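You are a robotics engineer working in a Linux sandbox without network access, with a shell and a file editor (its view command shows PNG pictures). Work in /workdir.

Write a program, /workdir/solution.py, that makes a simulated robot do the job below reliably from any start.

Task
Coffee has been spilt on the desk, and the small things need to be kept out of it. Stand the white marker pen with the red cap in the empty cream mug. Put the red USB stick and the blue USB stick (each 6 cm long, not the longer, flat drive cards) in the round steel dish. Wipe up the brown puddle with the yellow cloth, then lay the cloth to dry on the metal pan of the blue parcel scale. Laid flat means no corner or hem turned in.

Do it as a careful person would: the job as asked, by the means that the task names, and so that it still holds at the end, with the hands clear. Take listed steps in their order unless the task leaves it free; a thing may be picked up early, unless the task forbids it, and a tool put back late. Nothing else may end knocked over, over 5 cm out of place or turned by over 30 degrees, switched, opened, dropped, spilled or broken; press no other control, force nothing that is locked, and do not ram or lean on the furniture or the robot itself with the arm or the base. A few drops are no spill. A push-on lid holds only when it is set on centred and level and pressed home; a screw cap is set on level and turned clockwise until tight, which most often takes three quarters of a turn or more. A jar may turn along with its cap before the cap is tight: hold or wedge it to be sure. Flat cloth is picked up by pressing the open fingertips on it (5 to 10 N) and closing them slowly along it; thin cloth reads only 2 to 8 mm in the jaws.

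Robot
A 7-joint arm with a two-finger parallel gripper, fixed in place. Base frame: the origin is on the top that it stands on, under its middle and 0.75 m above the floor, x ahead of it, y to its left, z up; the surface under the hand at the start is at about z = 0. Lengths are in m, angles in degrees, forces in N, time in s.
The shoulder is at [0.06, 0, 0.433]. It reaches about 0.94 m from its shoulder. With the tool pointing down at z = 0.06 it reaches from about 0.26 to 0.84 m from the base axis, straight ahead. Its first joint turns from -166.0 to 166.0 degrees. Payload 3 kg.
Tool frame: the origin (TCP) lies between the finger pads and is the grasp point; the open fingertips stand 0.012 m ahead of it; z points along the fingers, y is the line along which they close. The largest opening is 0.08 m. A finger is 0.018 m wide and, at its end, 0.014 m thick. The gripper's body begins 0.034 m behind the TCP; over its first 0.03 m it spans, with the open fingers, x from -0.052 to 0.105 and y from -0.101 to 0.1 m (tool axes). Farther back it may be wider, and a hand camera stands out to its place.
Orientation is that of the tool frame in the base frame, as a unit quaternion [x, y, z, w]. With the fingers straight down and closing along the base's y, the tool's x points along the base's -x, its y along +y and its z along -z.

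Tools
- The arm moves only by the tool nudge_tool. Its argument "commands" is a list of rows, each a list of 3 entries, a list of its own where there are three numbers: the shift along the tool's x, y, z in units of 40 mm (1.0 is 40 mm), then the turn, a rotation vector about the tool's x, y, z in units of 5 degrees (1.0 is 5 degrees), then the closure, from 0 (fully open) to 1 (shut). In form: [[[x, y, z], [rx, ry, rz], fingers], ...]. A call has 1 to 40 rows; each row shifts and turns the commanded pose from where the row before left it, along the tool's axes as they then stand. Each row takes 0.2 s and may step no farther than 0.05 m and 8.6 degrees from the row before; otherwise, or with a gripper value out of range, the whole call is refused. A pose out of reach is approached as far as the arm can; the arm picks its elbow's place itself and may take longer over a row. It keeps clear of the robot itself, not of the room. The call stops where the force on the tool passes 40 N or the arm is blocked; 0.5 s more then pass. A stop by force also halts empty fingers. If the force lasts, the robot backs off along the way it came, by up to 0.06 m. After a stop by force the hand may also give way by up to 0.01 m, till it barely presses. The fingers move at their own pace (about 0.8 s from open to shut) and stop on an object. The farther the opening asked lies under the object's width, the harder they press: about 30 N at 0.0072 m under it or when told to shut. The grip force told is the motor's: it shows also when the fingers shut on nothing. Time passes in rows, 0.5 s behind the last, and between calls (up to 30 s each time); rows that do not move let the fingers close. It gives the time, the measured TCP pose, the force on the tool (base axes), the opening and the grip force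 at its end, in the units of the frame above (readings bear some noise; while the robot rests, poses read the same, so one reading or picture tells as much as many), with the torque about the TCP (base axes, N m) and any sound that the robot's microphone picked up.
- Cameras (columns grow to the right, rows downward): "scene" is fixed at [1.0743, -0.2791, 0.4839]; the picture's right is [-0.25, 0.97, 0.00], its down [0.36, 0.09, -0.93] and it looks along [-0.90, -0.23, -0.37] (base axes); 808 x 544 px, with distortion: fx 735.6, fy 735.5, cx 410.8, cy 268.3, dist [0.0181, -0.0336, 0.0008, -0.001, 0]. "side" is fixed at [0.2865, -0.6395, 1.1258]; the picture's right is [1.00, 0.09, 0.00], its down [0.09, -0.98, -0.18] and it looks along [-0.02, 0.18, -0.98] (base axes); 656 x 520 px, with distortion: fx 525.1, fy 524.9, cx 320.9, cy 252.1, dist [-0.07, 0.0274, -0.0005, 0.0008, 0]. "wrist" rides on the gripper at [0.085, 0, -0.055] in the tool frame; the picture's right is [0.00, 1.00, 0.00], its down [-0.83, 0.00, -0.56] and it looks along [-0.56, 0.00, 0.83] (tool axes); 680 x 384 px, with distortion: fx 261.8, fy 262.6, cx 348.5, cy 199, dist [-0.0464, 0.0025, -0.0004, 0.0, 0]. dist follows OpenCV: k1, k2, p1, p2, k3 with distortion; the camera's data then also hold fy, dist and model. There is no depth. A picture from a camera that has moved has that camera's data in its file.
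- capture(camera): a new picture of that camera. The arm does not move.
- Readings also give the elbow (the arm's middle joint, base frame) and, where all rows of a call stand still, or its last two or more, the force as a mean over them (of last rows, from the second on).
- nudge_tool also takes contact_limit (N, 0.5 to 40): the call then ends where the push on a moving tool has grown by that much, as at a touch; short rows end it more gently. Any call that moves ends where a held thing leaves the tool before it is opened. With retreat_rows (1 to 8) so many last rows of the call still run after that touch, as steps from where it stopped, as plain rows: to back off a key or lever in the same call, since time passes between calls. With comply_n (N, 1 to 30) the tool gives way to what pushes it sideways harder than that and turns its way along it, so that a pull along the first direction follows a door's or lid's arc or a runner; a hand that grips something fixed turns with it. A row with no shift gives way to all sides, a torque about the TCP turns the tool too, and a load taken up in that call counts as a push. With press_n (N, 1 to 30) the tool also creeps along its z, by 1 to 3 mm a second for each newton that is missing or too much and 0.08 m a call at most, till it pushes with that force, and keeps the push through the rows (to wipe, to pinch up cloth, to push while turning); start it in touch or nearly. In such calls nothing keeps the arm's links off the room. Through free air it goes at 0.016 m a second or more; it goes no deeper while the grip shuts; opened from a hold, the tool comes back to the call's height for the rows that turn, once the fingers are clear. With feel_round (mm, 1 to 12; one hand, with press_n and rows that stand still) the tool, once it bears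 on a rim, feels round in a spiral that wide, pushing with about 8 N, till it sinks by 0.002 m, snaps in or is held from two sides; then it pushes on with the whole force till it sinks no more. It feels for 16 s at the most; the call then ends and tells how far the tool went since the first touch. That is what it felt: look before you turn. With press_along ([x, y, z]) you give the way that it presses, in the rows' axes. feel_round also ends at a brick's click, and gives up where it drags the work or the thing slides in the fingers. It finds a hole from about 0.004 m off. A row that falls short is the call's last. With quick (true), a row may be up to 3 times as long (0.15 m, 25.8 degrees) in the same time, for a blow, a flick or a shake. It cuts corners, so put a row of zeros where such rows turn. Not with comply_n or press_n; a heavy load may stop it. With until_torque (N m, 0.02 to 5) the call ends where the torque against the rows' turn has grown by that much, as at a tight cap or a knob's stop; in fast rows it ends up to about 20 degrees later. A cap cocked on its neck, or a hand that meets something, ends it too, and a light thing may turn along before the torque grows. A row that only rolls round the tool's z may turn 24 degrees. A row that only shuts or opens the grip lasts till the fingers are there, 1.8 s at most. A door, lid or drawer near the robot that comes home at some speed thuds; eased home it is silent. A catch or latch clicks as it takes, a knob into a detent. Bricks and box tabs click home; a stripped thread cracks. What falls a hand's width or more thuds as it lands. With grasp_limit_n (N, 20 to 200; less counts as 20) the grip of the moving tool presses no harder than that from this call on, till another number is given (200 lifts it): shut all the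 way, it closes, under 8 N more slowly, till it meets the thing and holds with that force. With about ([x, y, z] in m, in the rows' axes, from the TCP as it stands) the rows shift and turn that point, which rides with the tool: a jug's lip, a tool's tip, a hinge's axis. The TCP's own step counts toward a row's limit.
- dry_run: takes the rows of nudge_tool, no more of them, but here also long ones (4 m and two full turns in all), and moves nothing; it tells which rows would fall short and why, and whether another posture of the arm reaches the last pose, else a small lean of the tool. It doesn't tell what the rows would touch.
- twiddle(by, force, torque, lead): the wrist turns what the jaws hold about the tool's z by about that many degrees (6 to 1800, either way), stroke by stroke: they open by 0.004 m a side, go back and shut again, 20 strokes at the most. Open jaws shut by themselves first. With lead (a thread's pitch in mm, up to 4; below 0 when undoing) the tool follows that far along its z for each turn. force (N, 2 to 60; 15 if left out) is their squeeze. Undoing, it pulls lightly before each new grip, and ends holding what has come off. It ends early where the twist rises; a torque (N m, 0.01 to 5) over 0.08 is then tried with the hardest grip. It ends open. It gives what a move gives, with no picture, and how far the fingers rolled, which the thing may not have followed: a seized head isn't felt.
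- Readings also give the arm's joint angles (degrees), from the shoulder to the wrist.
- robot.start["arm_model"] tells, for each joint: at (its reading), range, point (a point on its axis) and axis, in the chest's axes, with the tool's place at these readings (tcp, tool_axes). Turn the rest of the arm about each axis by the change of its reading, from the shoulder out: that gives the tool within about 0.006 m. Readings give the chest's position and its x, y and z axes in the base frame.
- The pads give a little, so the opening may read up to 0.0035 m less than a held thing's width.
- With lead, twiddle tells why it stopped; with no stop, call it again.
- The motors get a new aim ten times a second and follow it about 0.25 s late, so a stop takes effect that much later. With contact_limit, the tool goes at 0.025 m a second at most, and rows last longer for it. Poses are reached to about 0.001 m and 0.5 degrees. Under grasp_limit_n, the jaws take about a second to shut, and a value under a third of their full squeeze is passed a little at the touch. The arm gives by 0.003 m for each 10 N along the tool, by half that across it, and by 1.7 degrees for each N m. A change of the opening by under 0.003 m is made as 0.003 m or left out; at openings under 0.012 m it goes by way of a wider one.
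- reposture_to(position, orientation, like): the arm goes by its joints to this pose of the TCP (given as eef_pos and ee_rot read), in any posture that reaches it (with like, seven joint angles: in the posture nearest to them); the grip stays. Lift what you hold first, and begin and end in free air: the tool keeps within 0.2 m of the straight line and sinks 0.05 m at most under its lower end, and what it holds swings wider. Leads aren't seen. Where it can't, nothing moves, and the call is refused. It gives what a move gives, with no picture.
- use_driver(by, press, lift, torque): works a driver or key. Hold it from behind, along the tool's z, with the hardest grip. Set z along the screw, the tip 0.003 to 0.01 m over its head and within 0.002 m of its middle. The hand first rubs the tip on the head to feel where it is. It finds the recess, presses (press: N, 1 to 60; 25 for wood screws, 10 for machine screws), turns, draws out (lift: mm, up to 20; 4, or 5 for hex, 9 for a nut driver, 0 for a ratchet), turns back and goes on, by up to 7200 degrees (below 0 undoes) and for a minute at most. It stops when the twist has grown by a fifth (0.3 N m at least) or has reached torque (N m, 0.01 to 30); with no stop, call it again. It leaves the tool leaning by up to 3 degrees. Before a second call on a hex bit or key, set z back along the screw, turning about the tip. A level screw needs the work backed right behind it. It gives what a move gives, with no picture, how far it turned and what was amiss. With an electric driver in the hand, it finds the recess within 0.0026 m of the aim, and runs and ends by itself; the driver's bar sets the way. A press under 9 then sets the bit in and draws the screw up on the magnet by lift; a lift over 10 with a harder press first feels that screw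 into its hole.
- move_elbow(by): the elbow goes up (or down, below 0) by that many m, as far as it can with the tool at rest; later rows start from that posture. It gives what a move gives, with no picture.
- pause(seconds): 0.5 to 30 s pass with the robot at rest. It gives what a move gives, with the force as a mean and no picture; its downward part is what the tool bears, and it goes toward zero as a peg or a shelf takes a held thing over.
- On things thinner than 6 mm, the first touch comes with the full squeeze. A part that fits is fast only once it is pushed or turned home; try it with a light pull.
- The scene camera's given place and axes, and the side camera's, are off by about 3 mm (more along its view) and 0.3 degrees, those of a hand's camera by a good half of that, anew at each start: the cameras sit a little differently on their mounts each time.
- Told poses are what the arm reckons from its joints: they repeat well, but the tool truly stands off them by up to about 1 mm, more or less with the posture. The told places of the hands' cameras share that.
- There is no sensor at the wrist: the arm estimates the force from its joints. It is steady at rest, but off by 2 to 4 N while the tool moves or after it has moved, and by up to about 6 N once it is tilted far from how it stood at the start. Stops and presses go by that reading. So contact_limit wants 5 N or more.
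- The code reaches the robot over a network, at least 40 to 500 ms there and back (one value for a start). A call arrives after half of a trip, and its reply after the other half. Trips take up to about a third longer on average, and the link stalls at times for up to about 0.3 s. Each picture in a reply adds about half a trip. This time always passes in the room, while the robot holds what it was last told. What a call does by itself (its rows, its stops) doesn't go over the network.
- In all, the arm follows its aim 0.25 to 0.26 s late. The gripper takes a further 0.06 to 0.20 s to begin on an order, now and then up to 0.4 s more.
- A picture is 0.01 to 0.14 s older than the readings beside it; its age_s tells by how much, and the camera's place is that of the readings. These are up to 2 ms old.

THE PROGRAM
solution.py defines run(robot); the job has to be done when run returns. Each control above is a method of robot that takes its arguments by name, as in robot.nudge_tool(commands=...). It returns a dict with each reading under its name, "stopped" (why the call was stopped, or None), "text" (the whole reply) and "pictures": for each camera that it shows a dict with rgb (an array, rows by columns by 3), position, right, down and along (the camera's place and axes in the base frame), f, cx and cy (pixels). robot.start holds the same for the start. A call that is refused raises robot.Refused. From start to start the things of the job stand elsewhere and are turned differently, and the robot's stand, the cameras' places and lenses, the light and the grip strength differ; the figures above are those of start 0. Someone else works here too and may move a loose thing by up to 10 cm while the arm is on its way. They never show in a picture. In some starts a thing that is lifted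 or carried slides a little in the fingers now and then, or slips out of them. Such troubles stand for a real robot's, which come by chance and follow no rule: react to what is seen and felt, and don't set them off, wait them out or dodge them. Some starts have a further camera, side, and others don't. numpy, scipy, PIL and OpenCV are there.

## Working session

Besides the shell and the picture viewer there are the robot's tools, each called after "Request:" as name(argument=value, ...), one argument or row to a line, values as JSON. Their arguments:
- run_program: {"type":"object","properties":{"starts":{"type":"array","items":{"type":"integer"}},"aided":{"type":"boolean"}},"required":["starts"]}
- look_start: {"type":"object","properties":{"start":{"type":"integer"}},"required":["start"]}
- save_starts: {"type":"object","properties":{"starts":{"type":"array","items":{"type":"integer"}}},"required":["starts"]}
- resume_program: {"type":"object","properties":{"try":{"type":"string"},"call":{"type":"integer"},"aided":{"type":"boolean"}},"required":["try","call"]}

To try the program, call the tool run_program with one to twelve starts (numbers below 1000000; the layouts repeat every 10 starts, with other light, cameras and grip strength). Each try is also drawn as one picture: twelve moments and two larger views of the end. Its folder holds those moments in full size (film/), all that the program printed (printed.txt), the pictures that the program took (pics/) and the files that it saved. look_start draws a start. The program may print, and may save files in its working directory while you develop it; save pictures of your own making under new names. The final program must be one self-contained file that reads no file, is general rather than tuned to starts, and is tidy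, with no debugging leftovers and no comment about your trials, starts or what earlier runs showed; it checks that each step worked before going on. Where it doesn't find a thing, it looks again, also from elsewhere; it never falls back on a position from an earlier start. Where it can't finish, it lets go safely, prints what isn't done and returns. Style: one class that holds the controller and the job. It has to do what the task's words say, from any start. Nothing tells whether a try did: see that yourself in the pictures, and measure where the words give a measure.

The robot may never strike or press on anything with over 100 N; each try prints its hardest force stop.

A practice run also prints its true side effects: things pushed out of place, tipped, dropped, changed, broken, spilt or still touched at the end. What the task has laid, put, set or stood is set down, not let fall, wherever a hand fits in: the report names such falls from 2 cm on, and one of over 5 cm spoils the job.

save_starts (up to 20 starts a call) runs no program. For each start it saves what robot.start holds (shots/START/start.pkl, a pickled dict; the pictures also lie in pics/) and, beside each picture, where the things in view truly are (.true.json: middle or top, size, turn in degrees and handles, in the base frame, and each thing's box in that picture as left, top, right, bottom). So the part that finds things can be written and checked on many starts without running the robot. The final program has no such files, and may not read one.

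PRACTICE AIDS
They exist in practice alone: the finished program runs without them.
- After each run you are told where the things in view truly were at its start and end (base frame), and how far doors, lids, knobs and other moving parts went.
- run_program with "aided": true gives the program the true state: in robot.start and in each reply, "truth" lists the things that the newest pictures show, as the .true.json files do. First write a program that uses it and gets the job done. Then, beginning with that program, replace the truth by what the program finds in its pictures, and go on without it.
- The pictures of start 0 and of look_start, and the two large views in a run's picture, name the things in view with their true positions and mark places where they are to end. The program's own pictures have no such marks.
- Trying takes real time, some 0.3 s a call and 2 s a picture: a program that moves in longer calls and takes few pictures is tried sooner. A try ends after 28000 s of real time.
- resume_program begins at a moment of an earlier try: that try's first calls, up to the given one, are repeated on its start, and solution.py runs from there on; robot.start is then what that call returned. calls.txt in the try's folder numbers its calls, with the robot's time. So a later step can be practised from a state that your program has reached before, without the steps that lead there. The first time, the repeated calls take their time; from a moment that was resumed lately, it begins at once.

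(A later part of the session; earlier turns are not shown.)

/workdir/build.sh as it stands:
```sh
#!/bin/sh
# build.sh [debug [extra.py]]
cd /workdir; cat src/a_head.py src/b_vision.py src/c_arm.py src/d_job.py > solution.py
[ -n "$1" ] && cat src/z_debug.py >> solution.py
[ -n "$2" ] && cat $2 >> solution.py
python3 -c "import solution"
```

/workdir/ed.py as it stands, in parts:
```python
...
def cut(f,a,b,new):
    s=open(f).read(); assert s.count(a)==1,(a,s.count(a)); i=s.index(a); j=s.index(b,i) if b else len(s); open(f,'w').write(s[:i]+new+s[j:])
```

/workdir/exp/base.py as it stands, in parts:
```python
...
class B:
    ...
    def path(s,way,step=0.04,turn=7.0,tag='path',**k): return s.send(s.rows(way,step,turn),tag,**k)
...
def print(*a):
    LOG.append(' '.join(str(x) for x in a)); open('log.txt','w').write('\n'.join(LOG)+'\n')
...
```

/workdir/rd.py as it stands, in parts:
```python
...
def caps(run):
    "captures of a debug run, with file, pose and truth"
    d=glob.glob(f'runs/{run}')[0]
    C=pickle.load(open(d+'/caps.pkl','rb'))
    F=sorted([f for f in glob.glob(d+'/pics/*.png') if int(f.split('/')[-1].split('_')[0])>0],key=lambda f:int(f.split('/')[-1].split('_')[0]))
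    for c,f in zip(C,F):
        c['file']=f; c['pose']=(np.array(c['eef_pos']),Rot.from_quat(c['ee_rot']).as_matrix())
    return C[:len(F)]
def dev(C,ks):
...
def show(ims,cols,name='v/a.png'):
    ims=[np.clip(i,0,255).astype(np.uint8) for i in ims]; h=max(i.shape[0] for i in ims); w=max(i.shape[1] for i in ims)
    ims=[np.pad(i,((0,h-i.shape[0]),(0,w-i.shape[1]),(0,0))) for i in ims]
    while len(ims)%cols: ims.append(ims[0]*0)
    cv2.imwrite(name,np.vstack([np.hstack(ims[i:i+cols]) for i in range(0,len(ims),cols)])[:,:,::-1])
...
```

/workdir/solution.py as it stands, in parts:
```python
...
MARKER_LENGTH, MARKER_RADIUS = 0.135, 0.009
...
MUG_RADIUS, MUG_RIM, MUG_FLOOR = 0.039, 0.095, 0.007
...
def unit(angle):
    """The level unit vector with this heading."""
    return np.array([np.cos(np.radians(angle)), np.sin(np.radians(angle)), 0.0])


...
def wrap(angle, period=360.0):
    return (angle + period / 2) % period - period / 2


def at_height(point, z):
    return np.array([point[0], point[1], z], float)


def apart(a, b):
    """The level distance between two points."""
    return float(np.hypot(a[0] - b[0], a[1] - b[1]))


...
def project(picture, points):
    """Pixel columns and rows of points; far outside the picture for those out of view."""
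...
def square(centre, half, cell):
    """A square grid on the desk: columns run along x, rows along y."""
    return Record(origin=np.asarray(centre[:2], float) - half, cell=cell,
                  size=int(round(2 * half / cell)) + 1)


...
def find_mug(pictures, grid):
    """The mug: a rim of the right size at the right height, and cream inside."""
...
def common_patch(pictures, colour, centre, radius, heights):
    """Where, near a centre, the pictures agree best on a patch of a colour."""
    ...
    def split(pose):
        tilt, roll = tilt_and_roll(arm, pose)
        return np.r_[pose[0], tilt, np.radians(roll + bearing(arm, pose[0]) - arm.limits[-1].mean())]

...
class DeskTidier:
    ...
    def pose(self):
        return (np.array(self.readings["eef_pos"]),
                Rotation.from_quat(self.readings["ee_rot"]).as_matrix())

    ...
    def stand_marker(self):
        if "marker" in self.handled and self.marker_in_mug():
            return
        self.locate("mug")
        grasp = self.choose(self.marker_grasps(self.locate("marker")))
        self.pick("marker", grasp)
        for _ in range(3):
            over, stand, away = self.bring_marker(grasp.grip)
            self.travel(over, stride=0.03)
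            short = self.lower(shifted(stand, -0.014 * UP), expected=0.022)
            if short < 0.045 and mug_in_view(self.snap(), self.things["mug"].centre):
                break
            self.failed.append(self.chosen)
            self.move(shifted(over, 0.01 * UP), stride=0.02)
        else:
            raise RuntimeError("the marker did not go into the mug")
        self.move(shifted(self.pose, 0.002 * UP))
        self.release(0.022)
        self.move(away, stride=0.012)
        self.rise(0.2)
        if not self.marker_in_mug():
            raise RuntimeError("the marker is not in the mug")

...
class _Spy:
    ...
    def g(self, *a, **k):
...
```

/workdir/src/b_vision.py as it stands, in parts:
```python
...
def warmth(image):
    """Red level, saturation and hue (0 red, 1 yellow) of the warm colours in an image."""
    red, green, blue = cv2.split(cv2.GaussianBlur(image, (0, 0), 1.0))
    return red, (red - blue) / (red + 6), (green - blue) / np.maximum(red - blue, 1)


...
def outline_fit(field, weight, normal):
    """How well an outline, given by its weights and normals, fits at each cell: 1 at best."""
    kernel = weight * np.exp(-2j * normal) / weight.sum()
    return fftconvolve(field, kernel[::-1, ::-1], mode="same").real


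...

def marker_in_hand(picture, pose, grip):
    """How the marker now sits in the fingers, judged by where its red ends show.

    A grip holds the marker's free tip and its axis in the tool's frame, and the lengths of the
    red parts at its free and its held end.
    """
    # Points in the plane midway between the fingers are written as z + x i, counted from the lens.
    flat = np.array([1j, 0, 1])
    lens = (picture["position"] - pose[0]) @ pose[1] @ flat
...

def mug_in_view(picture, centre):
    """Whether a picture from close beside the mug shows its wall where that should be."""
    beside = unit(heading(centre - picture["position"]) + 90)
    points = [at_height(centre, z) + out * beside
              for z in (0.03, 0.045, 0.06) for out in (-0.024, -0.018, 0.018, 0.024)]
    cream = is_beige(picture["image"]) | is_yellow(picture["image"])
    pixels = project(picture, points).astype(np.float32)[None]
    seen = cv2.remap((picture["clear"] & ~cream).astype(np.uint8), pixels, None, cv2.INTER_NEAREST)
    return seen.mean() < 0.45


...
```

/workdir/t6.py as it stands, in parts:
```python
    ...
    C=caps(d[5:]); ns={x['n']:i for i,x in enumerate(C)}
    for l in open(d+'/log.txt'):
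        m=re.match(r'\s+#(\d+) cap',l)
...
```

```bash
cd /workdir && cat rd.py && python3 rd.py 2 1 017_start48:58,65,68,71,77,79
```

```text
import glob,pickle,numpy as np,cv2,sys
from geo import loadpic
from scipy.spatial.transform import Rotation as Rot
def caps(run):
    "captures of a debug run, with file, pose and truth"
    d=glob.glob(f'runs/{run}')[0]
    C=pickle.load(open(d+'/caps.pkl','rb'))
    F=sorted([f for f in glob.glob(d+'/pics/*.png') if int(f.split('/')[-1].split('_')[0])>0],key=lambda f:int(f.split('/')[-1].split('_')[0]))
    for c,f in zip(C,F):
        c['file']=f; c['pose']=(np.array(c['eef_pos']),Rot.from_quat(c['ee_rot']).as_matrix())
    return C[:len(F)]
def dev(C,ks):
    import solution as S
    w=[c for c in C if c['cam']=='wrist'][0]; p0=loadpic(w['file']); g=S.grey_gains(p0['rgb']); out=[]
    for k in ks:
        c=C[k]; p=loadpic(c['file'])
        for x in ('position','right','down','along'): p[x]=np.array(p[x])
        p['image']=S.balanced(p['rgb'],g if c['cam']=='wrist' else S.grey_gains(p['rgb'])) if hasattr(S,'balanced') else p['rgb']*g
        p['clear']=~S.finger_mask(p,*c['pose'],c['finger_gap']) if c['cam']=='wrist' else np.ones(p['rgb'].shape[:2],bool)
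        p['pose']=c['pose']; p['truth']=c['truth']; p['gap']=c['finger_gap']; out.append(p)
    return out
def show(ims,cols,name='v/a.png'):
    ims=[np.clip(i,0,255).astype(np.uint8) for i in ims]; h=max(i.shape[0] for i in ims); w=max(i.shape[1] for i in ims)
    ims=[np.pad(i,((0,h-i.shape[0]),(0,w-i.shape[1]),(0,0))) for i in ims]
    while len(ims)%cols: ims.append(ims[0]*0)
    cv2.imwrite(name,np.vstack([np.hstack(ims[i:i+cols]) for i in range(0,len(ims),cols)])[:,:,::-1])
if __name__=='__main__':
    # rd.py cols scale run:call,call,a-b ...   (by call number)
    ims=[]
    for a in sys.argv[3:]:
        run,ns=a.split(':'); C=caps(run)
        for r in ns.split(','):
            lo,hi=map(int,(r.split('-')*2)[:2])
            for c in C:
                if lo<=c['n']<=hi:
                    im=loadpic(c['file'])['rgb']; s=float(sys.argv[2])*384/im.shape[0]; im=cv2.resize(im,None,fx=s,fy=s,interpolation=cv2.INTER_AREA)
                    cv2.putText(im,f"{run}#{c['n']}",(3,12),0,0.45,(0,255,0)); ims.append(im)
    show(ims,int(sys.argv[1]))
```

View /workdir/v/a.png

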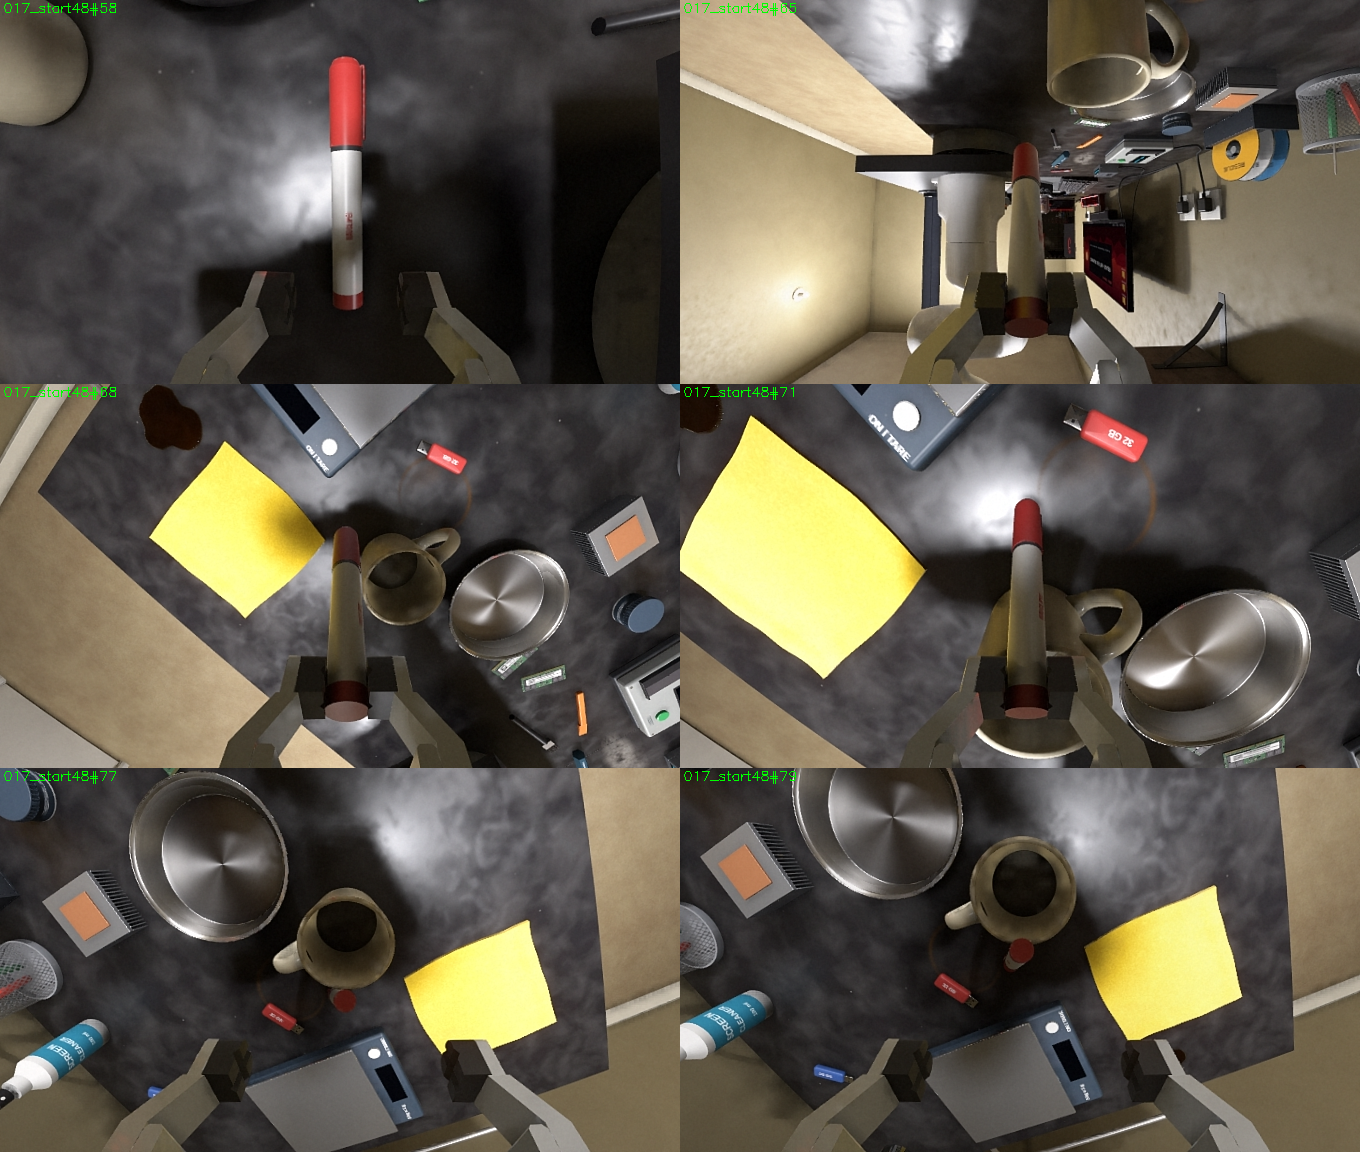

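```bash
cd /workdir && sed -n '62,65p' runs/017_start48/calls.txt | cut -c1-400; for r in runs/013_* runs/017_*; do awk -v r=$r '/bring_marker/{b=1} b&&/= lower/{print r, $3} b&&/in_hand/{print r,$0} /mug_in_view/{b=0}' $r/log.txt | tr '\n' ' ' | sed 's/runs\///g; s/  */ /g' | cut -c1-170; echo; done
cat > /tmp/m.py <<'E'
import glob,re,sys
sys.path.insert(0,'.')
from rd import *
import solution as S
ims=[]
for d in sorted(glob.glob('runs/013_*')+glob.glob('runs/017_*')):
    L=open(d+'/log.txt').read().split('\n')
    i=[k for k,l in enumerate(L) if 'marker_in_mug' in l][-1]
    ks=[int(re.search(r'cap(\d+)',l)[1]) for l in L[:i] if ' cap' in l][-3:]
    C=caps(d[5:]); P=dev(C,ks)
    mug=[t for t in P[0]['truth'] if t['name']=='mug' and 'top' in t][0]['top'] if 0 else None
    m=S.find_mug(P,S.square(P[1]['position'],0.2,0.002))
    for p in P:
        u,v=S.project(p,m.centre).astype(int)
        c=np.pad(p['rgb'],((90,90),(90,90),(0,0)))[v:v+180,u:u+180].copy(); cv2.putText(c,d[-2:],(2,12),0,.45,(0,255,0)); ims.append(c)
show(ims,9)
E
python3 - < /tmp/m.py
```

```text
62 54.3 s dry_run
63 56.1 s nudge_tool
64 60.5 s nudge_tool
65 60.5 s capture
013_start30 = in_hand {tip=[93,0,67] axis=[848,0,530] misfit=1.807} 013_start30 0.01284 

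013_start31 = in_hand {tip=[94,0,68] axis=[848,0,530] misfit=0.4053} 013_start31 0.01354 

013_start32 = in_hand {tip=[94,0,68] axis=[848,0,530] misfit=2.791} 013_start32 0.01544 

013_start33 = in_hand {tip=[95,0,68] axis=[848,0,530] misfit=0.65} 013_start33 0.01534 

013_start34 = in_hand {tip=[103,0,49] axis=[927,0,375] misfit=0.481} 013_start34 0.01481 

013_start35 = in_hand {tip=[95,0,68] axis=[848,0,530] misfit=4.631} 013_start35 0.01664 

013_start36 = in_hand {tip=[90,0,65] axis=[848,0,530] misfit=23.39} 013_start36 0.01308 

013_start37 = in_hand {tip=[94,0,68] axis=[848,0,530] misfit=0.5} 013_start37 0.01324 

013_start38 = in_hand {tip=[90,0,80] axis=[788,0,616] misfit=5.376} 013_start38 = in_hand {tip=[87,0,83] axis=[766,0,643] misfit=3.638} 013_start38 0.01288 

013_start39 = in_hand {tip=[103,0,49] axis=[927,0,375] misfit=1.072} 013_start39 0.01731 

017_start40 = in_hand {tip=[94,0,68] axis=[848,0,530] misfit=0.4} 017_start40 0.01164 

017_start41 = in_hand {tip=[94,0,68] axis=[848,0,530] misfit=12.64} 017_start41 0.01304 

017_start42 = in_hand {tip=[94,0,68] axis=[848,0,530] misfit=0.8} 017_start42 0.01474 

017_start43 = in_hand {tip=[97,0,69] axis=[848,0,530] misfit=1.867} 017_start43 0.01804 

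017_start44 = in_hand {tip=[88,0,64] axis=[848,0,530] misfit=3.158} 017_start44 0.01328 

017_start45 = in_hand {tip=[95,0,68] axis=[848,0,530] misfit=0.95} 017_start45 0.01294 

017_start46 = in_hand {tip=[95,0,68] axis=[848,0,530] misfit=2.96} 017_start46 0.01354 

017_start47 = in_hand {tip=[94,0,68] axis=[848,0,530] misfit=0.5323} 017_start47 0.01424 

017_start48 = in_hand {tip=[-58,0,123] axis=[-375,0,927] misfit=18.35} 017_start48 = in_hand {tip=[-59,0,127] axis=[-375,0,927] misfit=11.17} 017_start48 0 

017_start49 = in_hand {tip=[95,0,68] axis=[848,0,530] misfit=1.119} 017_start49 0.01534 
```

View /workdir/v/a.png

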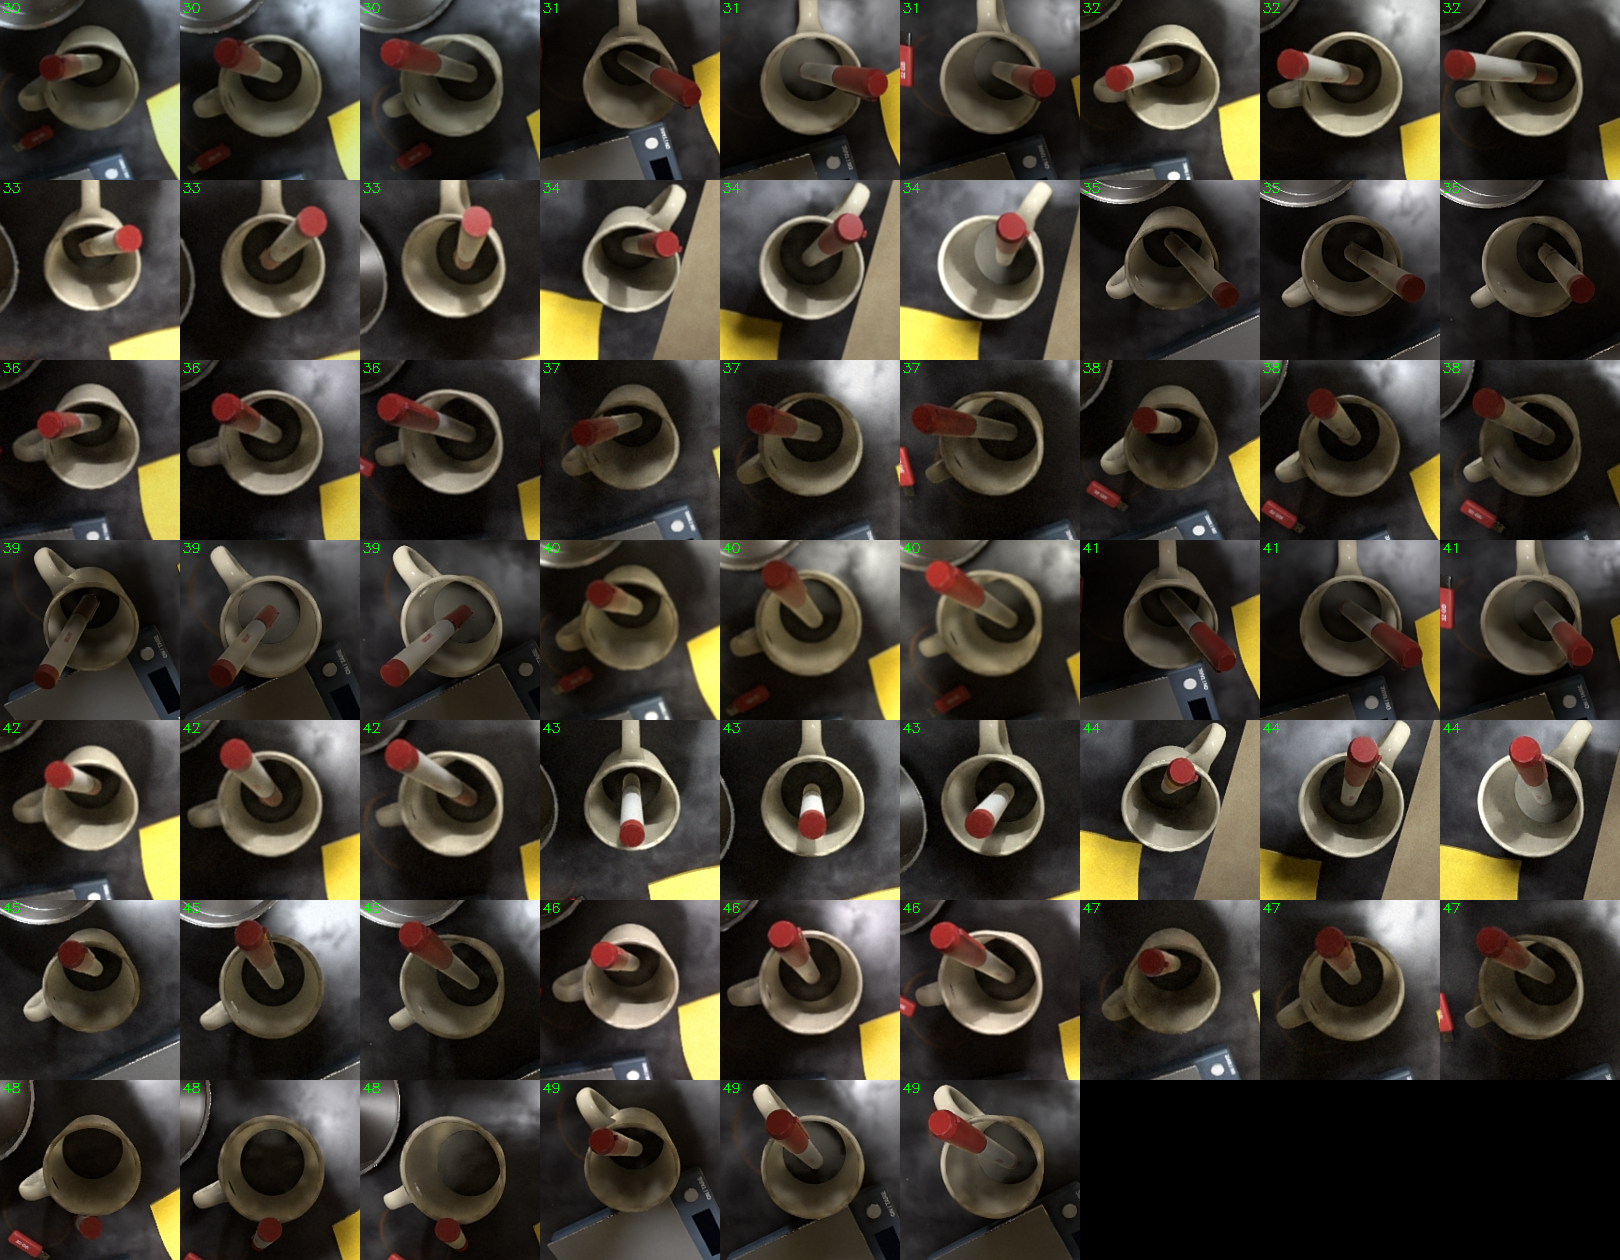

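```bash
cd /workdir && cp -r src src_v4 && cat ed.py && cat > /tmp/e.py <<'E'
from ed import *
cut(V,'def marker_in_hand(','def mug_in_view(','''def outline_fit(picture, ends, others):
    """From 0 to 1, how sharply a picture shows both sides of a marker between each pair of ends."""
    axes = (others - ends)[:, None]
    points = ends[:, None] + np.linspace(0.2, 0.92, 12)[:, None] * axes
    sideways = np.cross(axes, points - picture["position"])
    sideways /= np.linalg.norm(sideways, axis=2, keepdims=True)
    level = np.log(cv2.GaussianBlur(picture["image"], (0, 0), 0.8) + 12)
    steps = []
    for side in (-1, 1):
        inner, outer = (cv2.remap(level, project(picture, points + side * out * sideways).astype(
            np.float32), None, cv2.INTER_LINEAR) for out in MARKER_RADIUS + np.array([-0.001, 0.001]))
        steps.append(np.linalg.norm(outer - inner, axis=2))
    return np.mean(steps / (np.array(steps) + 0.3), axis=(0, 2))


def marker_in_hand(picture, pose, grip):
    """How the marker now sits in the fingers, judged by its red ends and its outline.

    A grip holds the marker's free tip and its axis in the tool's frame, and the lengths of the
    red parts at its free and its held end.
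    """
    # Points in the plane midway between the fingers are written as z + x i.
    flat = np.array([1j, 0, 1])

    def in_tool(points):
        return np.stack([points.imag, 0 * points.real, points.real], axis=-1)

    def in_room(points, aside=0.0):
        return pose[0] + (in_tool(points) + (0, aside, 0)) @ pose[1].T

    lens = (picture["position"] - pose[0]) @ pose[1] @ flat
    sights = np.arange(-75, 5, 0.25)
    rays = lens + 0.1 * np.exp(1j * np.radians(sights))
    pixels = project(picture, [in_room(rays, aside) for aside in (-0.002, 0.002)]).astype(np.float32)
    level, saturation, hue = (cv2.remap(layer, pixels, None, cv2.INTER_NEAREST)
                              for layer in warmth(picture["image"]))
    red = ((level > 14) & (saturation > 0.25) & (hue < 0.4)).all(axis=0)
    tally = np.cumsum(np.where(red, 0.25, -0.25) * (level > 0).all(axis=0))
    turn, slide, shift = (values.ravel() for values in np.meshgrid(
        np.arange(-110, 111, 2), np.arange(-0.016, 0.031, 0.002), np.arange(-0.02, 0.021, 0.002)))
    swing = np.exp(1j * np.radians(turn))
    axis = grip.axis @ flat * swing
    tip = grip.tip @ flat * swing + (slide + 1j * shift) * axis
    butt = tip - MARKER_LENGTH * axis
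    facing = 1j * axis * MARKER_RADIUS * np.sign(((lens - tip) / axis).imag)
    score = -0.1 * abs(turn) ** 0.5 - 60 * np.hypot(slide, shift) - (abs((tip / axis).imag) > 0.015)
    for end, inward in ((tip, -grip.reds[0]), (butt, grip.reds[1])):
        bounds = np.angle(end - lens + [0.8 * facing, -0.8 * facing, facing + inward * axis], deg=True)
        score += np.interp(bounds.max(axis=0), sights, tally) / 2
        score -= np.interp(bounds.min(axis=0), sights, tally) / 2
    likely = np.argsort(score)[-3000:]
    outline = outline_fit(picture, in_room(butt[likely]), in_room(tip[likely]))
    best = likely[np.argmax(score[likely] + 12 * outline)]
    return Record(tip=in_tool(tip[best]), axis=in_tool(axis[best]), reds=grip.reds)


def marker_foot(pictures, top):
    """Where the lower end stands of a marker whose upper end is at top."""
    feet = np.array([at_height(top, MUG_FLOOR) + out * unit(yaw)
                     for out in np.arange(0.002, 0.1, 0.003) for yaw in range(0, 360, 3)])
    tops = np.tile(top, (len(feet), 1))
    return feet[np.argmax(sum(outline_fit(picture, tops, feet) for picture in pictures))]


''')
E
python3 - < /tmp/e.py && grep -n "def mug_in_view" src/b_vision.py && ./build.sh && cat > t7.py <<'E'
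# in-hand fit against truth
import glob,re,sys,time
from rd import *
import solution as S
def true_marker(c):
    t=[t for t in c['truth'] or [] if t['name']=='marker pen']
    if not t: return None
    t=t[0]; return np.array(t['centre']),t
for d in sorted(sum([glob.glob('runs/'+a) for a in sys.argv[1:]],[])):
    C=caps(d[5:]); grip=None; L=open(d+'/log.txt').read().split('\n'); myaw=None
    for l in L:
        m=re.search(r'measure marker \{.*yaw=(\S+)',l)
        if m: myaw=float(m[1])
        m=re.search(r'pick marker .* y(-?\d+) t.*tip=\[(.*?)\] axis=\[(.*?)\]',l)
        if m:
            capfree=abs(S.wrap(float(m[1])+180-myaw))<90
            grip=S.Record(tip=np.array(eval(m[2]))/1000,axis=np.array(eval(m[3]))/1000,reds=(S.MARKER_CAP,S.MARKER_PLUG)[::1 if capfree else -1])
        m=re.search(r' cap(\d+) wrist',l)
        if m and grip and int(m[1])<len(C):
            c=C[int(m[1])]; tm=true_marker(c)
            if .012<c['finger_gap']<.0195 and tm and np.linalg.norm(tm[0]-c['pose'][0])<.08:
                p=dev(C,[int(m[1])])[0]; t=time.process_time(); g=S.marker_in_hand(p,c['pose'],grip); t=time.process_time()-t
                ct=c['pose'][1].T@(tm[0]-c['pose'][0]); ce=g.tip-.0675*g.axis
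                el=np.degrees(np.arcsin(abs((c['pose'][1]@g.axis)[2])))
                print(d[5:],c['n'],'cap' if capfree else 'plug','moved',np.round((g.tip-grip.tip)[::2]*1000),'centre err',np.round((ce-ct)*1000),'elev %d'%el,'tilt',tm[1].get('tilt'),'%.2fs'%t)
E
python3 t7.py '013_*' '017_*'
```

```text
A,V,C,J='src/a_head.py','src/b_vision.py','src/c_arm.py','src/d_job.py'
def sub(f,a,b):
    s=open(f).read(); assert s.count(a)==1,(f,a,s.count(a)); open(f,'w').write(s.replace(a,b))
def cut(f,a,b,new):
    s=open(f).read(); assert s.count(a)==1,(a,s.count(a)); i=s.index(a); j=s.index(b,i) if b else len(s); open(f,'w').write(s[:i]+new+s[j:])
365:def mug_in_view(picture, centre):
013_start30 62 plug moved [-1. -1.] centre err [-1.  0.  3.] elev 80 tilt 82 0.02s
013_start30 65 plug moved [ -14. -128.] centre err [ -8.   1. -49.] elev 11 tilt 82 0.02s
013_start31 62 plug moved [ 2. -3.] centre err [2. 1. 1.] elev 79 tilt 81 0.02s
013_start31 65 plug moved [ -14. -128.] centre err [ -9.   1. -49.] elev 12 tilt 82 0.02s
013_start32 62 cap moved [-0.  0.] centre err [-1. -1.  0.] elev 81 tilt 82 0.02s
013_start32 65 cap moved [-178.   10.] centre err [-78.  -0.  -5.] elev 0 tilt 82 0.03s
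013_start33 62 cap moved [-3.  8.] centre err [-1. -1.  5.] elev 86 tilt 81 0.02s
013_start33 65 cap moved [-169.   21.] centre err [-74.  -1.   2.] elev 6 tilt 81 0.02s
013_start34 62 plug moved [-2.  4.] centre err [-1.  0.  2.] elev 83 tilt 82 0.02s
013_start34 65 plug moved [ -26. -109.] centre err [-18.   0. -44.] elev 24 tilt 82 0.02s
013_start35 63 cap moved [-4.  9.] centre err [-3.  1.  5.] elev 83 tilt 82 0.02s
013_start35 66 cap moved [-187.  -25.] centre err [-77.  -1. -33.] elev 11 tilt 81 0.02s
013_start36 62 plug moved [ -12. -121.] centre err [ -9.   1. -43.] elev 13 tilt 84 0.02s
013_start36 65 plug moved [ -13. -122.] centre err [ -8.   0. -43.] elev 12 tilt 84 0.02s
013_start37 62 plug moved [ 1. -4.] centre err [ 2.  1. -2.] elev 80 tilt 83 0.02s
013_start37 65 plug moved [ -14. -128.] centre err [ -8.   0. -50.] elev 12 tilt 83 0.02s
013_start38 63 cap moved [-6. 13.] centre err [-3. -1.  4.] elev 87 tilt 84 0.02s
013_start38 66 cap moved [-4.  9.] centre err [-3. -2.  4.] elev 78 tilt 78 0.02s
013_start38 69 cap moved [-184.   12.] centre err [-83.  -1.  -5.] elev 3 tilt 78 0.02s
013_start39 89 cap moved [-4. 11.] centre err [-4. -0.  5.] elev 87 tilt 84 0.02s
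013_start39 92 cap moved [-187.   26.] centre err [-82.  -0.   1.] elev 12 tilt 84 0.02s
017_start40 62 plug moved [ 1. -2.] centre err [ 4.  1. -0.] elev 82 tilt 82 0.02s
017_start40 65 plug moved [ -14. -128.] centre err [ -7.   1. -49.] elev 12 tilt 82 0.02s
017_start41 62 plug moved [ 5. -7.] centre err [3. 0. 2.] elev 75 tilt 82 0.02s
017_start41 65 plug moved [ -14. -128.] centre err [ -9.   0. -48.] elev 12 tilt 82 0.02s
017_start42 62 cap moved [-5.  9.] centre err [ 0. -1.  6.] elev 88 tilt 82 0.02s
017_start42 65 cap moved [-167.    9.] centre err [-68.  -1.  -7.] elev 2 tilt 82 0.02s
017_start43 81 cap moved [-7. 15.] centre err [-3. -2.  4.] elev 89 tilt 85 0.02s
017_start43 84 cap moved [-192.   -9.] centre err [-83.  -1. -17.] elev 12 tilt 85 0.02s
017_start44 62 plug moved [ 2. -3.] centre err [ 3. -0. -2.] elev 82 tilt 82 0.02s
017_start44 65 plug moved [ -13. -122.] centre err [ -8.  -0. -43.] elev 12 tilt 82 0.02s
017_start45 88 plug moved [ 3. -1.] centre err [5. 0. 0.] elev 82 tilt 83 0.02s
017_start45 91 plug moved [ -14. -129.] centre err [ -4.   1. -45.] elev 5 tilt 82 0.02s
017_start46 62 plug moved [ 12. -17.] centre err [ 9.  0. -8.] elev 73 tilt 81 0.02s
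017_start46 65 plug moved [ -14. -128.] centre err [ -8.   0. -50.] elev 12 tilt 81 0.02s
017_start47 62 plug moved [0. 3.] centre err [ 4.  1. -1.] elev 83 tilt 84 0.02s
017_start47 65 plug moved [ -14. -128.] centre err [ -8.   1. -52.] elev 12 tilt 84 0.02s
017_start48 65 cap moved [-94.  66.] centre err [-5.  1.  3.] elev 45 tilt 121 0.02s
017_start48 68 cap moved [-94.  68.] centre err [-4. -0.  5.] elev 69 tilt 78 0.02s
017_start48 71 cap moved [-70.  60.] centre err [-1.  1.  0.] elev 61 tilt 69 0.02s
017_start49 63 plug moved [ 3. -3.] centre err [ 2.  0. -1.] elev 78 tilt 79 0.02s
017_start49 66 plug moved [ -14. -130.] centre err [ -1.   1. -45.] elev 2 tilt 78 0.02s
```

```bash
cd /workdir && cat > /tmp/m.py <<'E'
from rd import *
import solution as S
ims=[]
for r,n in [('013_start36',62),('013_start36',65),('013_start30',62),('013_start32',62),('013_start32',65),('013_start38',63),('013_start39',89),('017_start43',81),('017_start46',62),('017_start41',62),('017_start42',62),('017_start48',68)]:
    C=caps(r); k=[i for i,c in enumerate(C) if c['n']==n][0]; p=dev(C,[k])[0]
    im=np.clip(p['image'],0,255); im=(255*(im/255)**0.7)[:,290:410]
    l,s,h=S.warmth(p['image']); red=((l>14)&(s>.25)&(h<.4))[:,345:352]
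    im[:,:7]=red[...,None]*255
    ims.append(cv2.resize(im,None,fx=2,fy=2))
show(ims,6)
E
python3 - < /tmp/m.py
```

```text
(no output)
```

View /workdir/v/a.png

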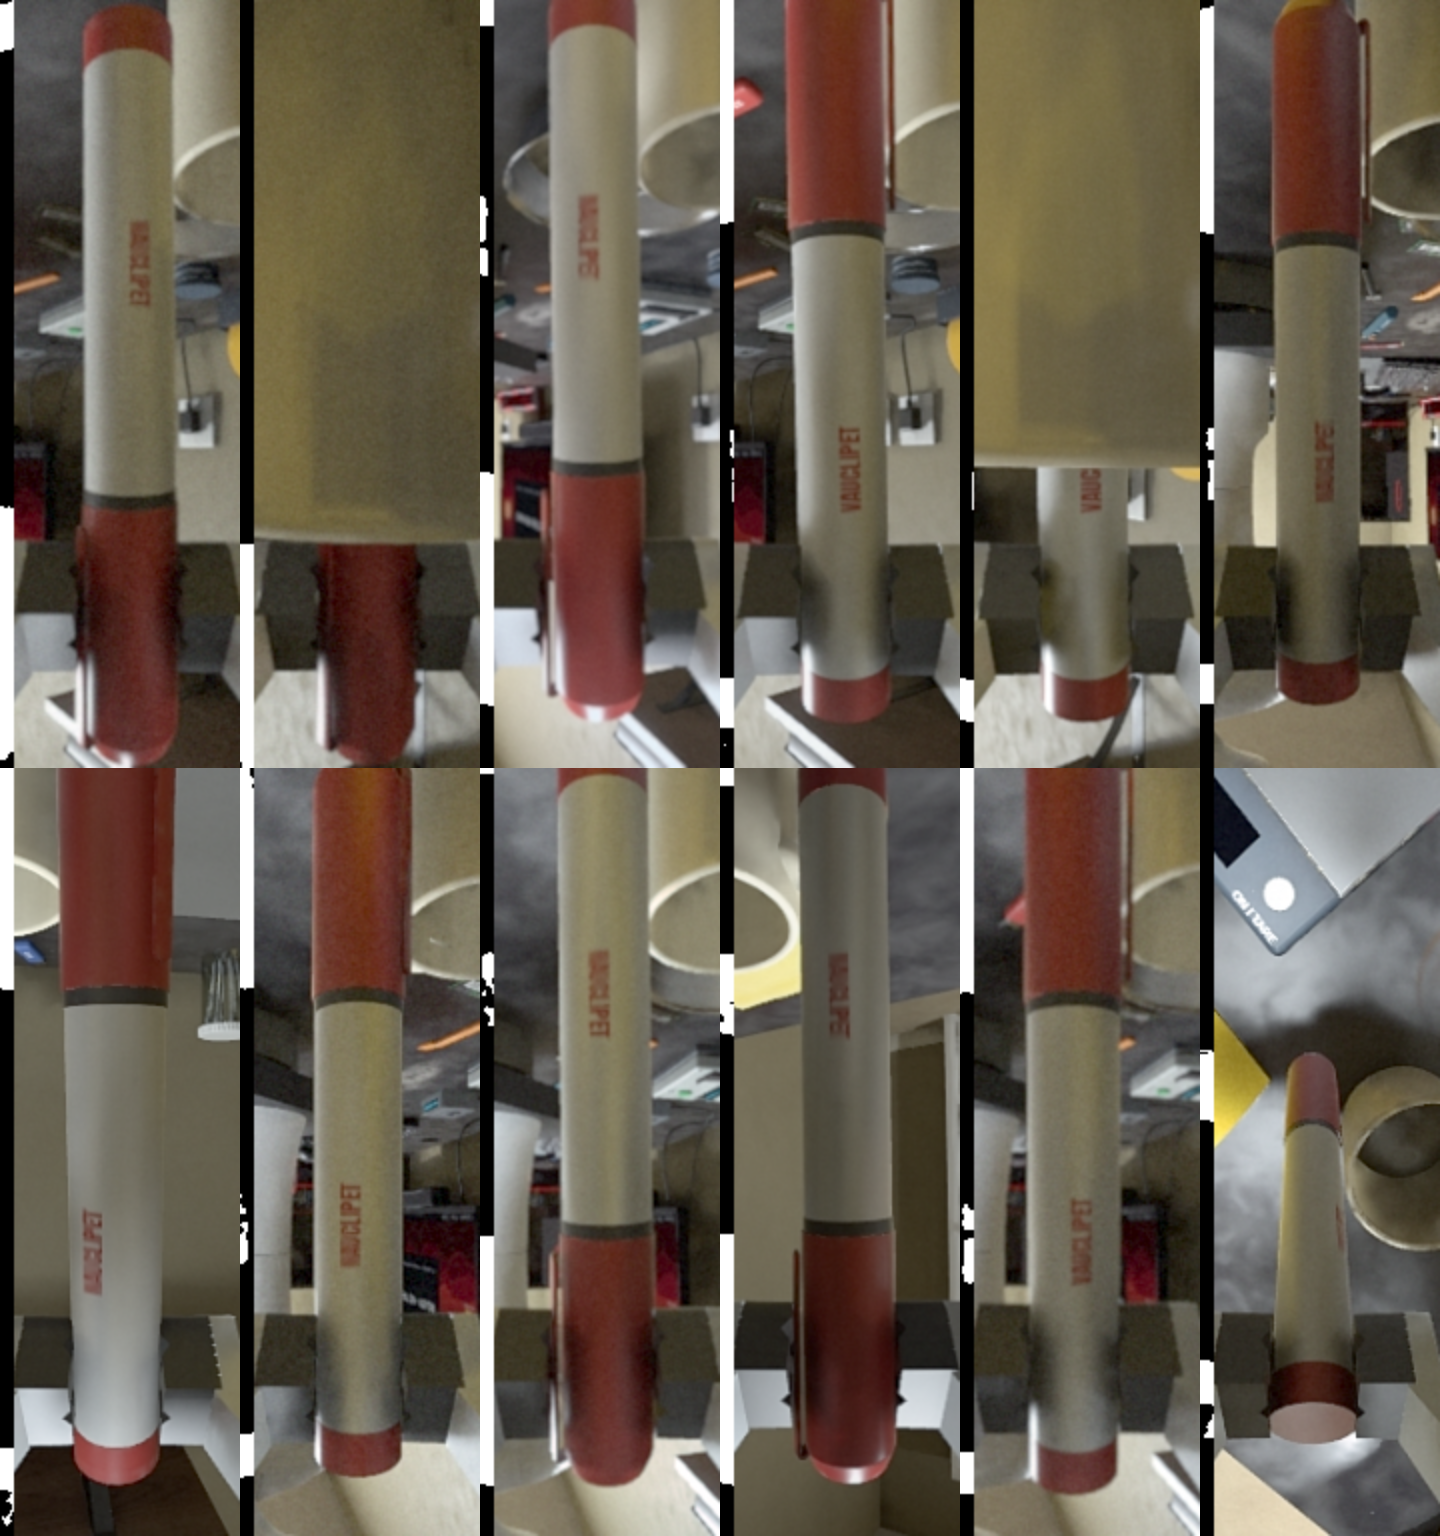

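```bash
cd /workdir && cat > /tmp/e.py <<'E'
from ed import *
cut(V,'def marker_in_hand(','def marker_foot(','''def marker_in_hand(picture, pose, grip):
    """How the marker now sits in the fingers, judged by its red ends and its outline.

    A grip holds the marker's free tip and its axis in the tool's frame, and the lengths of the
    red parts at its free and its held end.
    """
    # Points in the plane midway between the fingers are written as z + x i.
    flat = np.array([1j, 0, 1])

    def in_tool(points):
        return np.stack([points.imag, 0 * points.real, points.real], axis=-1)

    def in_room(points, aside):
        return pose[0] + (in_tool(points) + (0, aside, 0)) @ pose[1].T

    lens = (picture["position"] - pose[0]) @ pose[1] @ flat
    sights = np.arange(-75, 5, 0.25)
    rays = lens + 0.1 * np.exp(1j * np.radians(sights))
    pixels = project(picture, [in_room(rays, -0.0025), in_room(rays, 0.0025)]).astype(np.float32)
    level, saturation, hue = (cv2.remap(layer, pixels, None, cv2.INTER_NEAREST)
                              for layer in warmth(picture["image"]))
    red = ((level > 14) & (saturation > 0.25) & (hue < 0.4)).all(axis=0)
    tally = np.cumsum(np.where(red, 0.125, -0.125) * (level > 0).all(axis=0))

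    turn, slide, shift = (values.ravel() for values in np.meshgrid(
        np.arange(-110, 111, 2), np.arange(-0.016, 0.031, 0.002), np.arange(-0.02, 0.021, 0.002)))
    swing = np.exp(1j * np.radians(turn))
    axis = grip.axis @ flat * swing
    tip = grip.tip @ flat * swing + (slide + 1j * shift) * axis
    butt = tip - MARKER_LENGTH * axis
    facing = 1j * axis * MARKER_RADIUS * np.sign(((lens - tip) / axis).imag)
    possible = (axis.real > -0.2) & (abs((tip / axis).imag) < 0.016)
    score = np.where(possible, -0.15 * abs(turn) ** 0.5 - 80 * np.hypot(slide, shift), -np.inf)
    for end, inward in ((tip, -grip.reds[0]), (butt, grip.reds[1])):
        corners = end + [0.8 * facing, -0.8 * facing, facing + inward * axis]
        bounds = np.sort(np.angle(corners - lens, deg=True), axis=0)
        score += np.interp(bounds[-1], sights, tally) - np.interp(bounds[0], sights, tally)

    likely = np.argsort(score)[-1500:]
    outline = [outline_fit(picture, in_room(butt[likely], aside), in_room(tip[likely], aside))
               for aside in np.linspace(-0.0028, 0.0028, 9)]
    best = likely[np.argmax(score[likely] + 12 * np.max(outline, axis=0))]
    return Record(tip=in_tool(tip[best]), axis=in_tool(axis[best]), reds=grip.reds)


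''')
E
python3 - < /tmp/e.py && ./build.sh && sed -i "s/and np.linalg.norm(tm\[0\]-c\['pose'\]\[0\])<.08:/and np.linalg.norm(tm[0]-c['pose'][0])<.08 and c['pose'][0][2]>.16:/" t7.py && python3 t7.py '008_*' '013_*' '017_*'
```

```text
008_start2 61 cap moved [ 1. -2.] centre err [ 0. -0.  0.] elev 79 tilt 82 0.05s
008_start2 64 cap moved [-2.  3.] centre err [-1. -0.  4.] elev 72 tilt 72 0.05s
008_start3 61 cap moved [-2.  3.] centre err [-2. -2.  3.] elev 82 tilt 82 0.05s
008_start3 64 cap moved [-2.  6.] centre err [-1. -1.  3.] elev 56 tilt 54 0.06s
008_start5 61 cap moved [-1. 11.] centre err [-2. -0.  2.] elev 81 tilt 76 0.06s
008_start5 64 cap moved [-2. 12.] centre err [-3. -0.  3.] elev 74 tilt 69 0.06s
008_start7 61 plug moved [ 1. -2.] centre err [ 1.  0. -2.] elev 81 tilt 82 0.06s
008_start9 149 plug moved [ 5. -7.] centre err [ 3.  0. -1.] elev 77 tilt 82 0.06s
013_start30 62 plug moved [-3.  1.] centre err [-1.  0.  2.] elev 82 tilt 82 0.06s
013_start31 62 plug moved [ 2. -3.] centre err [2. 1. 1.] elev 79 tilt 81 0.06s
013_start32 62 cap moved [ 3. -5.] centre err [ 1. -1. -3.] elev 79 tilt 82 0.06s
013_start33 62 cap moved [ 2. -3.] centre err [ 1. -1.  0.] elev 80 tilt 81 0.05s
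013_start34 62 plug moved [-2.  4.] centre err [-1.  0.  2.] elev 83 tilt 82 0.06s
013_start35 63 cap moved [-1.  2.] centre err [-2.  1.  1.] elev 79 tilt 82 0.06s
013_start36 62 plug moved [-0.  0.] centre err [1. 1. 2.] elev 81 tilt 84 0.06s
013_start37 62 plug moved [ 1. -2.] centre err [ 3.  1. -1.] elev 82 tilt 83 0.06s
013_start38 63 cap moved [-6. 13.] centre err [-3. -1.  4.] elev 87 tilt 84 0.06s
013_start38 66 cap moved [-6. 11.] centre err [-3. -2.  4.] elev 80 tilt 78 0.06s
013_start39 89 cap moved [-4. 11.] centre err [-4. -0.  5.] elev 87 tilt 84 0.06s
017_start40 62 plug moved [ 1. -2.] centre err [ 4.  1. -0.] elev 82 tilt 82 0.06s
017_start41 62 plug moved [-0.  4.] centre err [1. 0. 7.] elev 81 tilt 82 0.06s
017_start42 62 cap moved [ 1. -2.] centre err [ 2. -1.  1.] elev 82 tilt 82 0.06s
017_start43 81 cap moved [1. 3.] centre err [-1. -2. -1.] elev 82 tilt 85 0.06s
017_start44 62 plug moved [ 2. -3.] centre err [ 3. -0. -2.] elev 82 tilt 82 0.05s
017_start45 88 plug moved [ 2. -3.] centre err [ 3.  0. -1.] elev 80 tilt 83 0.05s
017_start46 62 plug moved [ 2. -3.] centre err [ 3.  0. -1.] elev 79 tilt 81 0.05s
017_start47 62 plug moved [-0.  0.] centre err [ 3.  1. -2.] elev 81 tilt 84 0.06s
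017_start48 65 cap moved [-84.  58.] centre err [ 0.  1. -5.] elev 49 tilt 121 0.06s
017_start48 68 cap moved [-95.  66.] centre err [-2. -0.  3.] elev 71 tilt 78 0.06s
017_start49 63 plug moved [ 3. -3.] centre err [ 2.  0. -1.] elev 78 tilt 79 0.06s
```

```bash
cd /workdir && cat > t8.py <<'E'
# marker-in-mug check on logged pictures
import glob,re,sys
from rd import *
import solution as S
for d in sorted(sum([glob.glob('runs/'+a) for a in sys.argv[1:]],[])):
    L=open(d+'/log.txt').read().split('\n')
    for i in [k for k,l in enumerate(L) if '= marker_in_mug' in l]:
        ks=[int(re.search(r'cap(\d+)',l)[1]) for l in L[:i] if ' cap' in l][-3:]
        C=caps(d[5:]); P=dev(C,[ks[1],ks[0],ks[2]])
        m=S.find_mug(P,S.square(P[0]['position'],0.2,0.002))
        top=S.common_patch(P,S.is_red,m.centre,0.062,np.arange(0.1,0.15,0.008))
        t=[t for t in P[0]['truth'] if t['name']=='marker pen']
        if top is None: print(d,'no top'); continue
        f=S.marker_foot(P,top.centre)
        print(d[5:],'top',np.round((top.centre-S.at_height(m.centre,0))*1000),'foot r %d'%(1000*S.apart(f,m.centre)),'score %.2f'%np.mean([S.outline_fit(p,top.centre[None],f[None]) for p in P]),'mid err',np.round(((f+top.centre)/2-t[0]['centre'])*1000) if t else '')
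E
python3 t8.py '008_*' '013_*' '017_*'
```

```text
Traceback (most recent call last):
  File "/workdir/t8.py", line 10, in <module>
    m=S.find_mug(P,S.square(P[0]['position'],0.2,0.002))
  File "/workdir/solution.py", line 298, in find_mug
    rim = ring_fit(edge_field(pictures, grid, MUG_RIM - 0.001), grid.cell,
  File "/workdir/solution.py", line 273, in ring_fit
    return outline_fit(field, weight, np.arctan2(y, x))
  File "/workdir/solution.py", line 366, in outline_fit
    sideways = np.cross(axes, points - picture["position"])
                                       ~~~~~~~^^^^^^^^^^^^
IndexError: only integers, slices (`:`), ellipsis (`...`), numpy.newaxis (`None`) and integer or boolean arrays are valid indices
```

```bash
cd /workdir && sed -i 's/def outline_fit(picture, ends/def barrel_fit(picture, ends/; s/outline_fit(picture,/barrel_fit(picture,/' src/b_vision.py && sed -i 's/S.outline_fit/S.barrel_fit/' t8.py && grep -n "outline_fit\|barrel_fit" src/*.py && ./build.sh && python3 t8.py '008_*' '013_*' '017_*'
```

```text
src/b_vision.py:198:def outline_fit(field, weight, normal):
src/b_vision.py:212:    return outline_fit(field, weight, np.arctan2(y, x))
src/b_vision.py:220:    return outline_fit(field, weight, np.radians(yaw + 90 * (sides > ends)))
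src/b_vision.py:301:def barrel_fit(picture, ends, others):
src/b_vision.py:355:    outline = [barrel_fit(picture, in_room(butt[likely], aside), in_room(tip[likely], aside))
src/b_vision.py:366:    return feet[np.argmax(sum(barrel_fit(picture, tops, feet) for picture in pictures))]
008_start2 top [ -1. -45. 116.] foot r 26 score 0.81 mid err [-0.  5. -7.]
008_start3 top [ 33.  30. 148.] foot r 41 score 0.58 mid err [-21. -16. -24.]
008_start5 top [-29. -32. 116.] foot r 36 score 0.65 mid err [ 4.  6. -7.]
008_start7 top [-29. -29. 124.] foot r 5 score 0.78 mid err [ 5. -0. -7.]
008_start9 top [-39.   0. 140.] foot r 5 score 0.66 mid err [-1. -1.  1.]
013_start30 top [-36.  17. 124.] foot r 8 score 0.73 mid err [ 0. -2. -7.]
013_start31 top [  4.  38. 100.] foot r 10 score 0.66 mid err [ -1.  -2. -19.]
013_start32 top [ -1. -43. 132.] foot r 10 score 0.80 mid err [-4.  2. -2.]
013_start33 top [-44.   0. 140.] foot r 8 score 0.76 mid err [-1. -0.  2.]
013_start34 top [-37.  16. 124.] foot r 7 score 0.71 mid err [ 1. -2. -7.]
013_start35 top [ -4.  41. 124.] foot r 6 score 0.77 mid err [ 3.  1. -7.]
013_start36 top [-15. -38. 132.] foot r 3 score 0.76 mid err [-2.  3. -3.]
013_start37 top [-11. -40. 116.] foot r 9 score 0.74 mid err [  2.   1. -11.]
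013_start38 top [-42.  -0. 132.] foot r 7 score 0.81 mid err [ 1. -1. -2.]
013_start39 top [  2. -40. 132.] foot r 1 score 0.60 mid err [ 2. -6. -4.]
017_start40 top [-36.  24. 108.] foot r 9 score 0.66 mid err [ -1.  -1. -14.]
017_start41 top [ 17.  31. 116.] foot r 7 score 0.75 mid err [ -4.   0. -11.]
017_start42 top [-23. -39. 132.] foot r 11 score 0.78 mid err [-2.  1. -3.]
017_start43 top [  0.   1. 132.] foot r 4 score 0.85 mid err [-1. -0. -5.]
017_start44 top [-41.  -1. 132.] foot r 6 score 0.69 mid err [-1. -4. -3.]
017_start45 top [-32. -24. 108.] foot r 10 score 0.72 mid err [  2.  -0. -15.]
017_start46 top [-24. -36. 124.] foot r 3 score 0.74 mid err [ 1. -0. -7.]
017_start47 top [-28. -25. 132.] foot r 3 score 0.76 mid err [-0.  0. -4.]
017_start48 top [ 36. -17. 116.] foot r 94 score 0.72 mid err [ 3. -3. -1.]
017_start49 top [-36.   1. 124.] foot r 8 score 0.68 mid err [ 3. -4. -7.]
```

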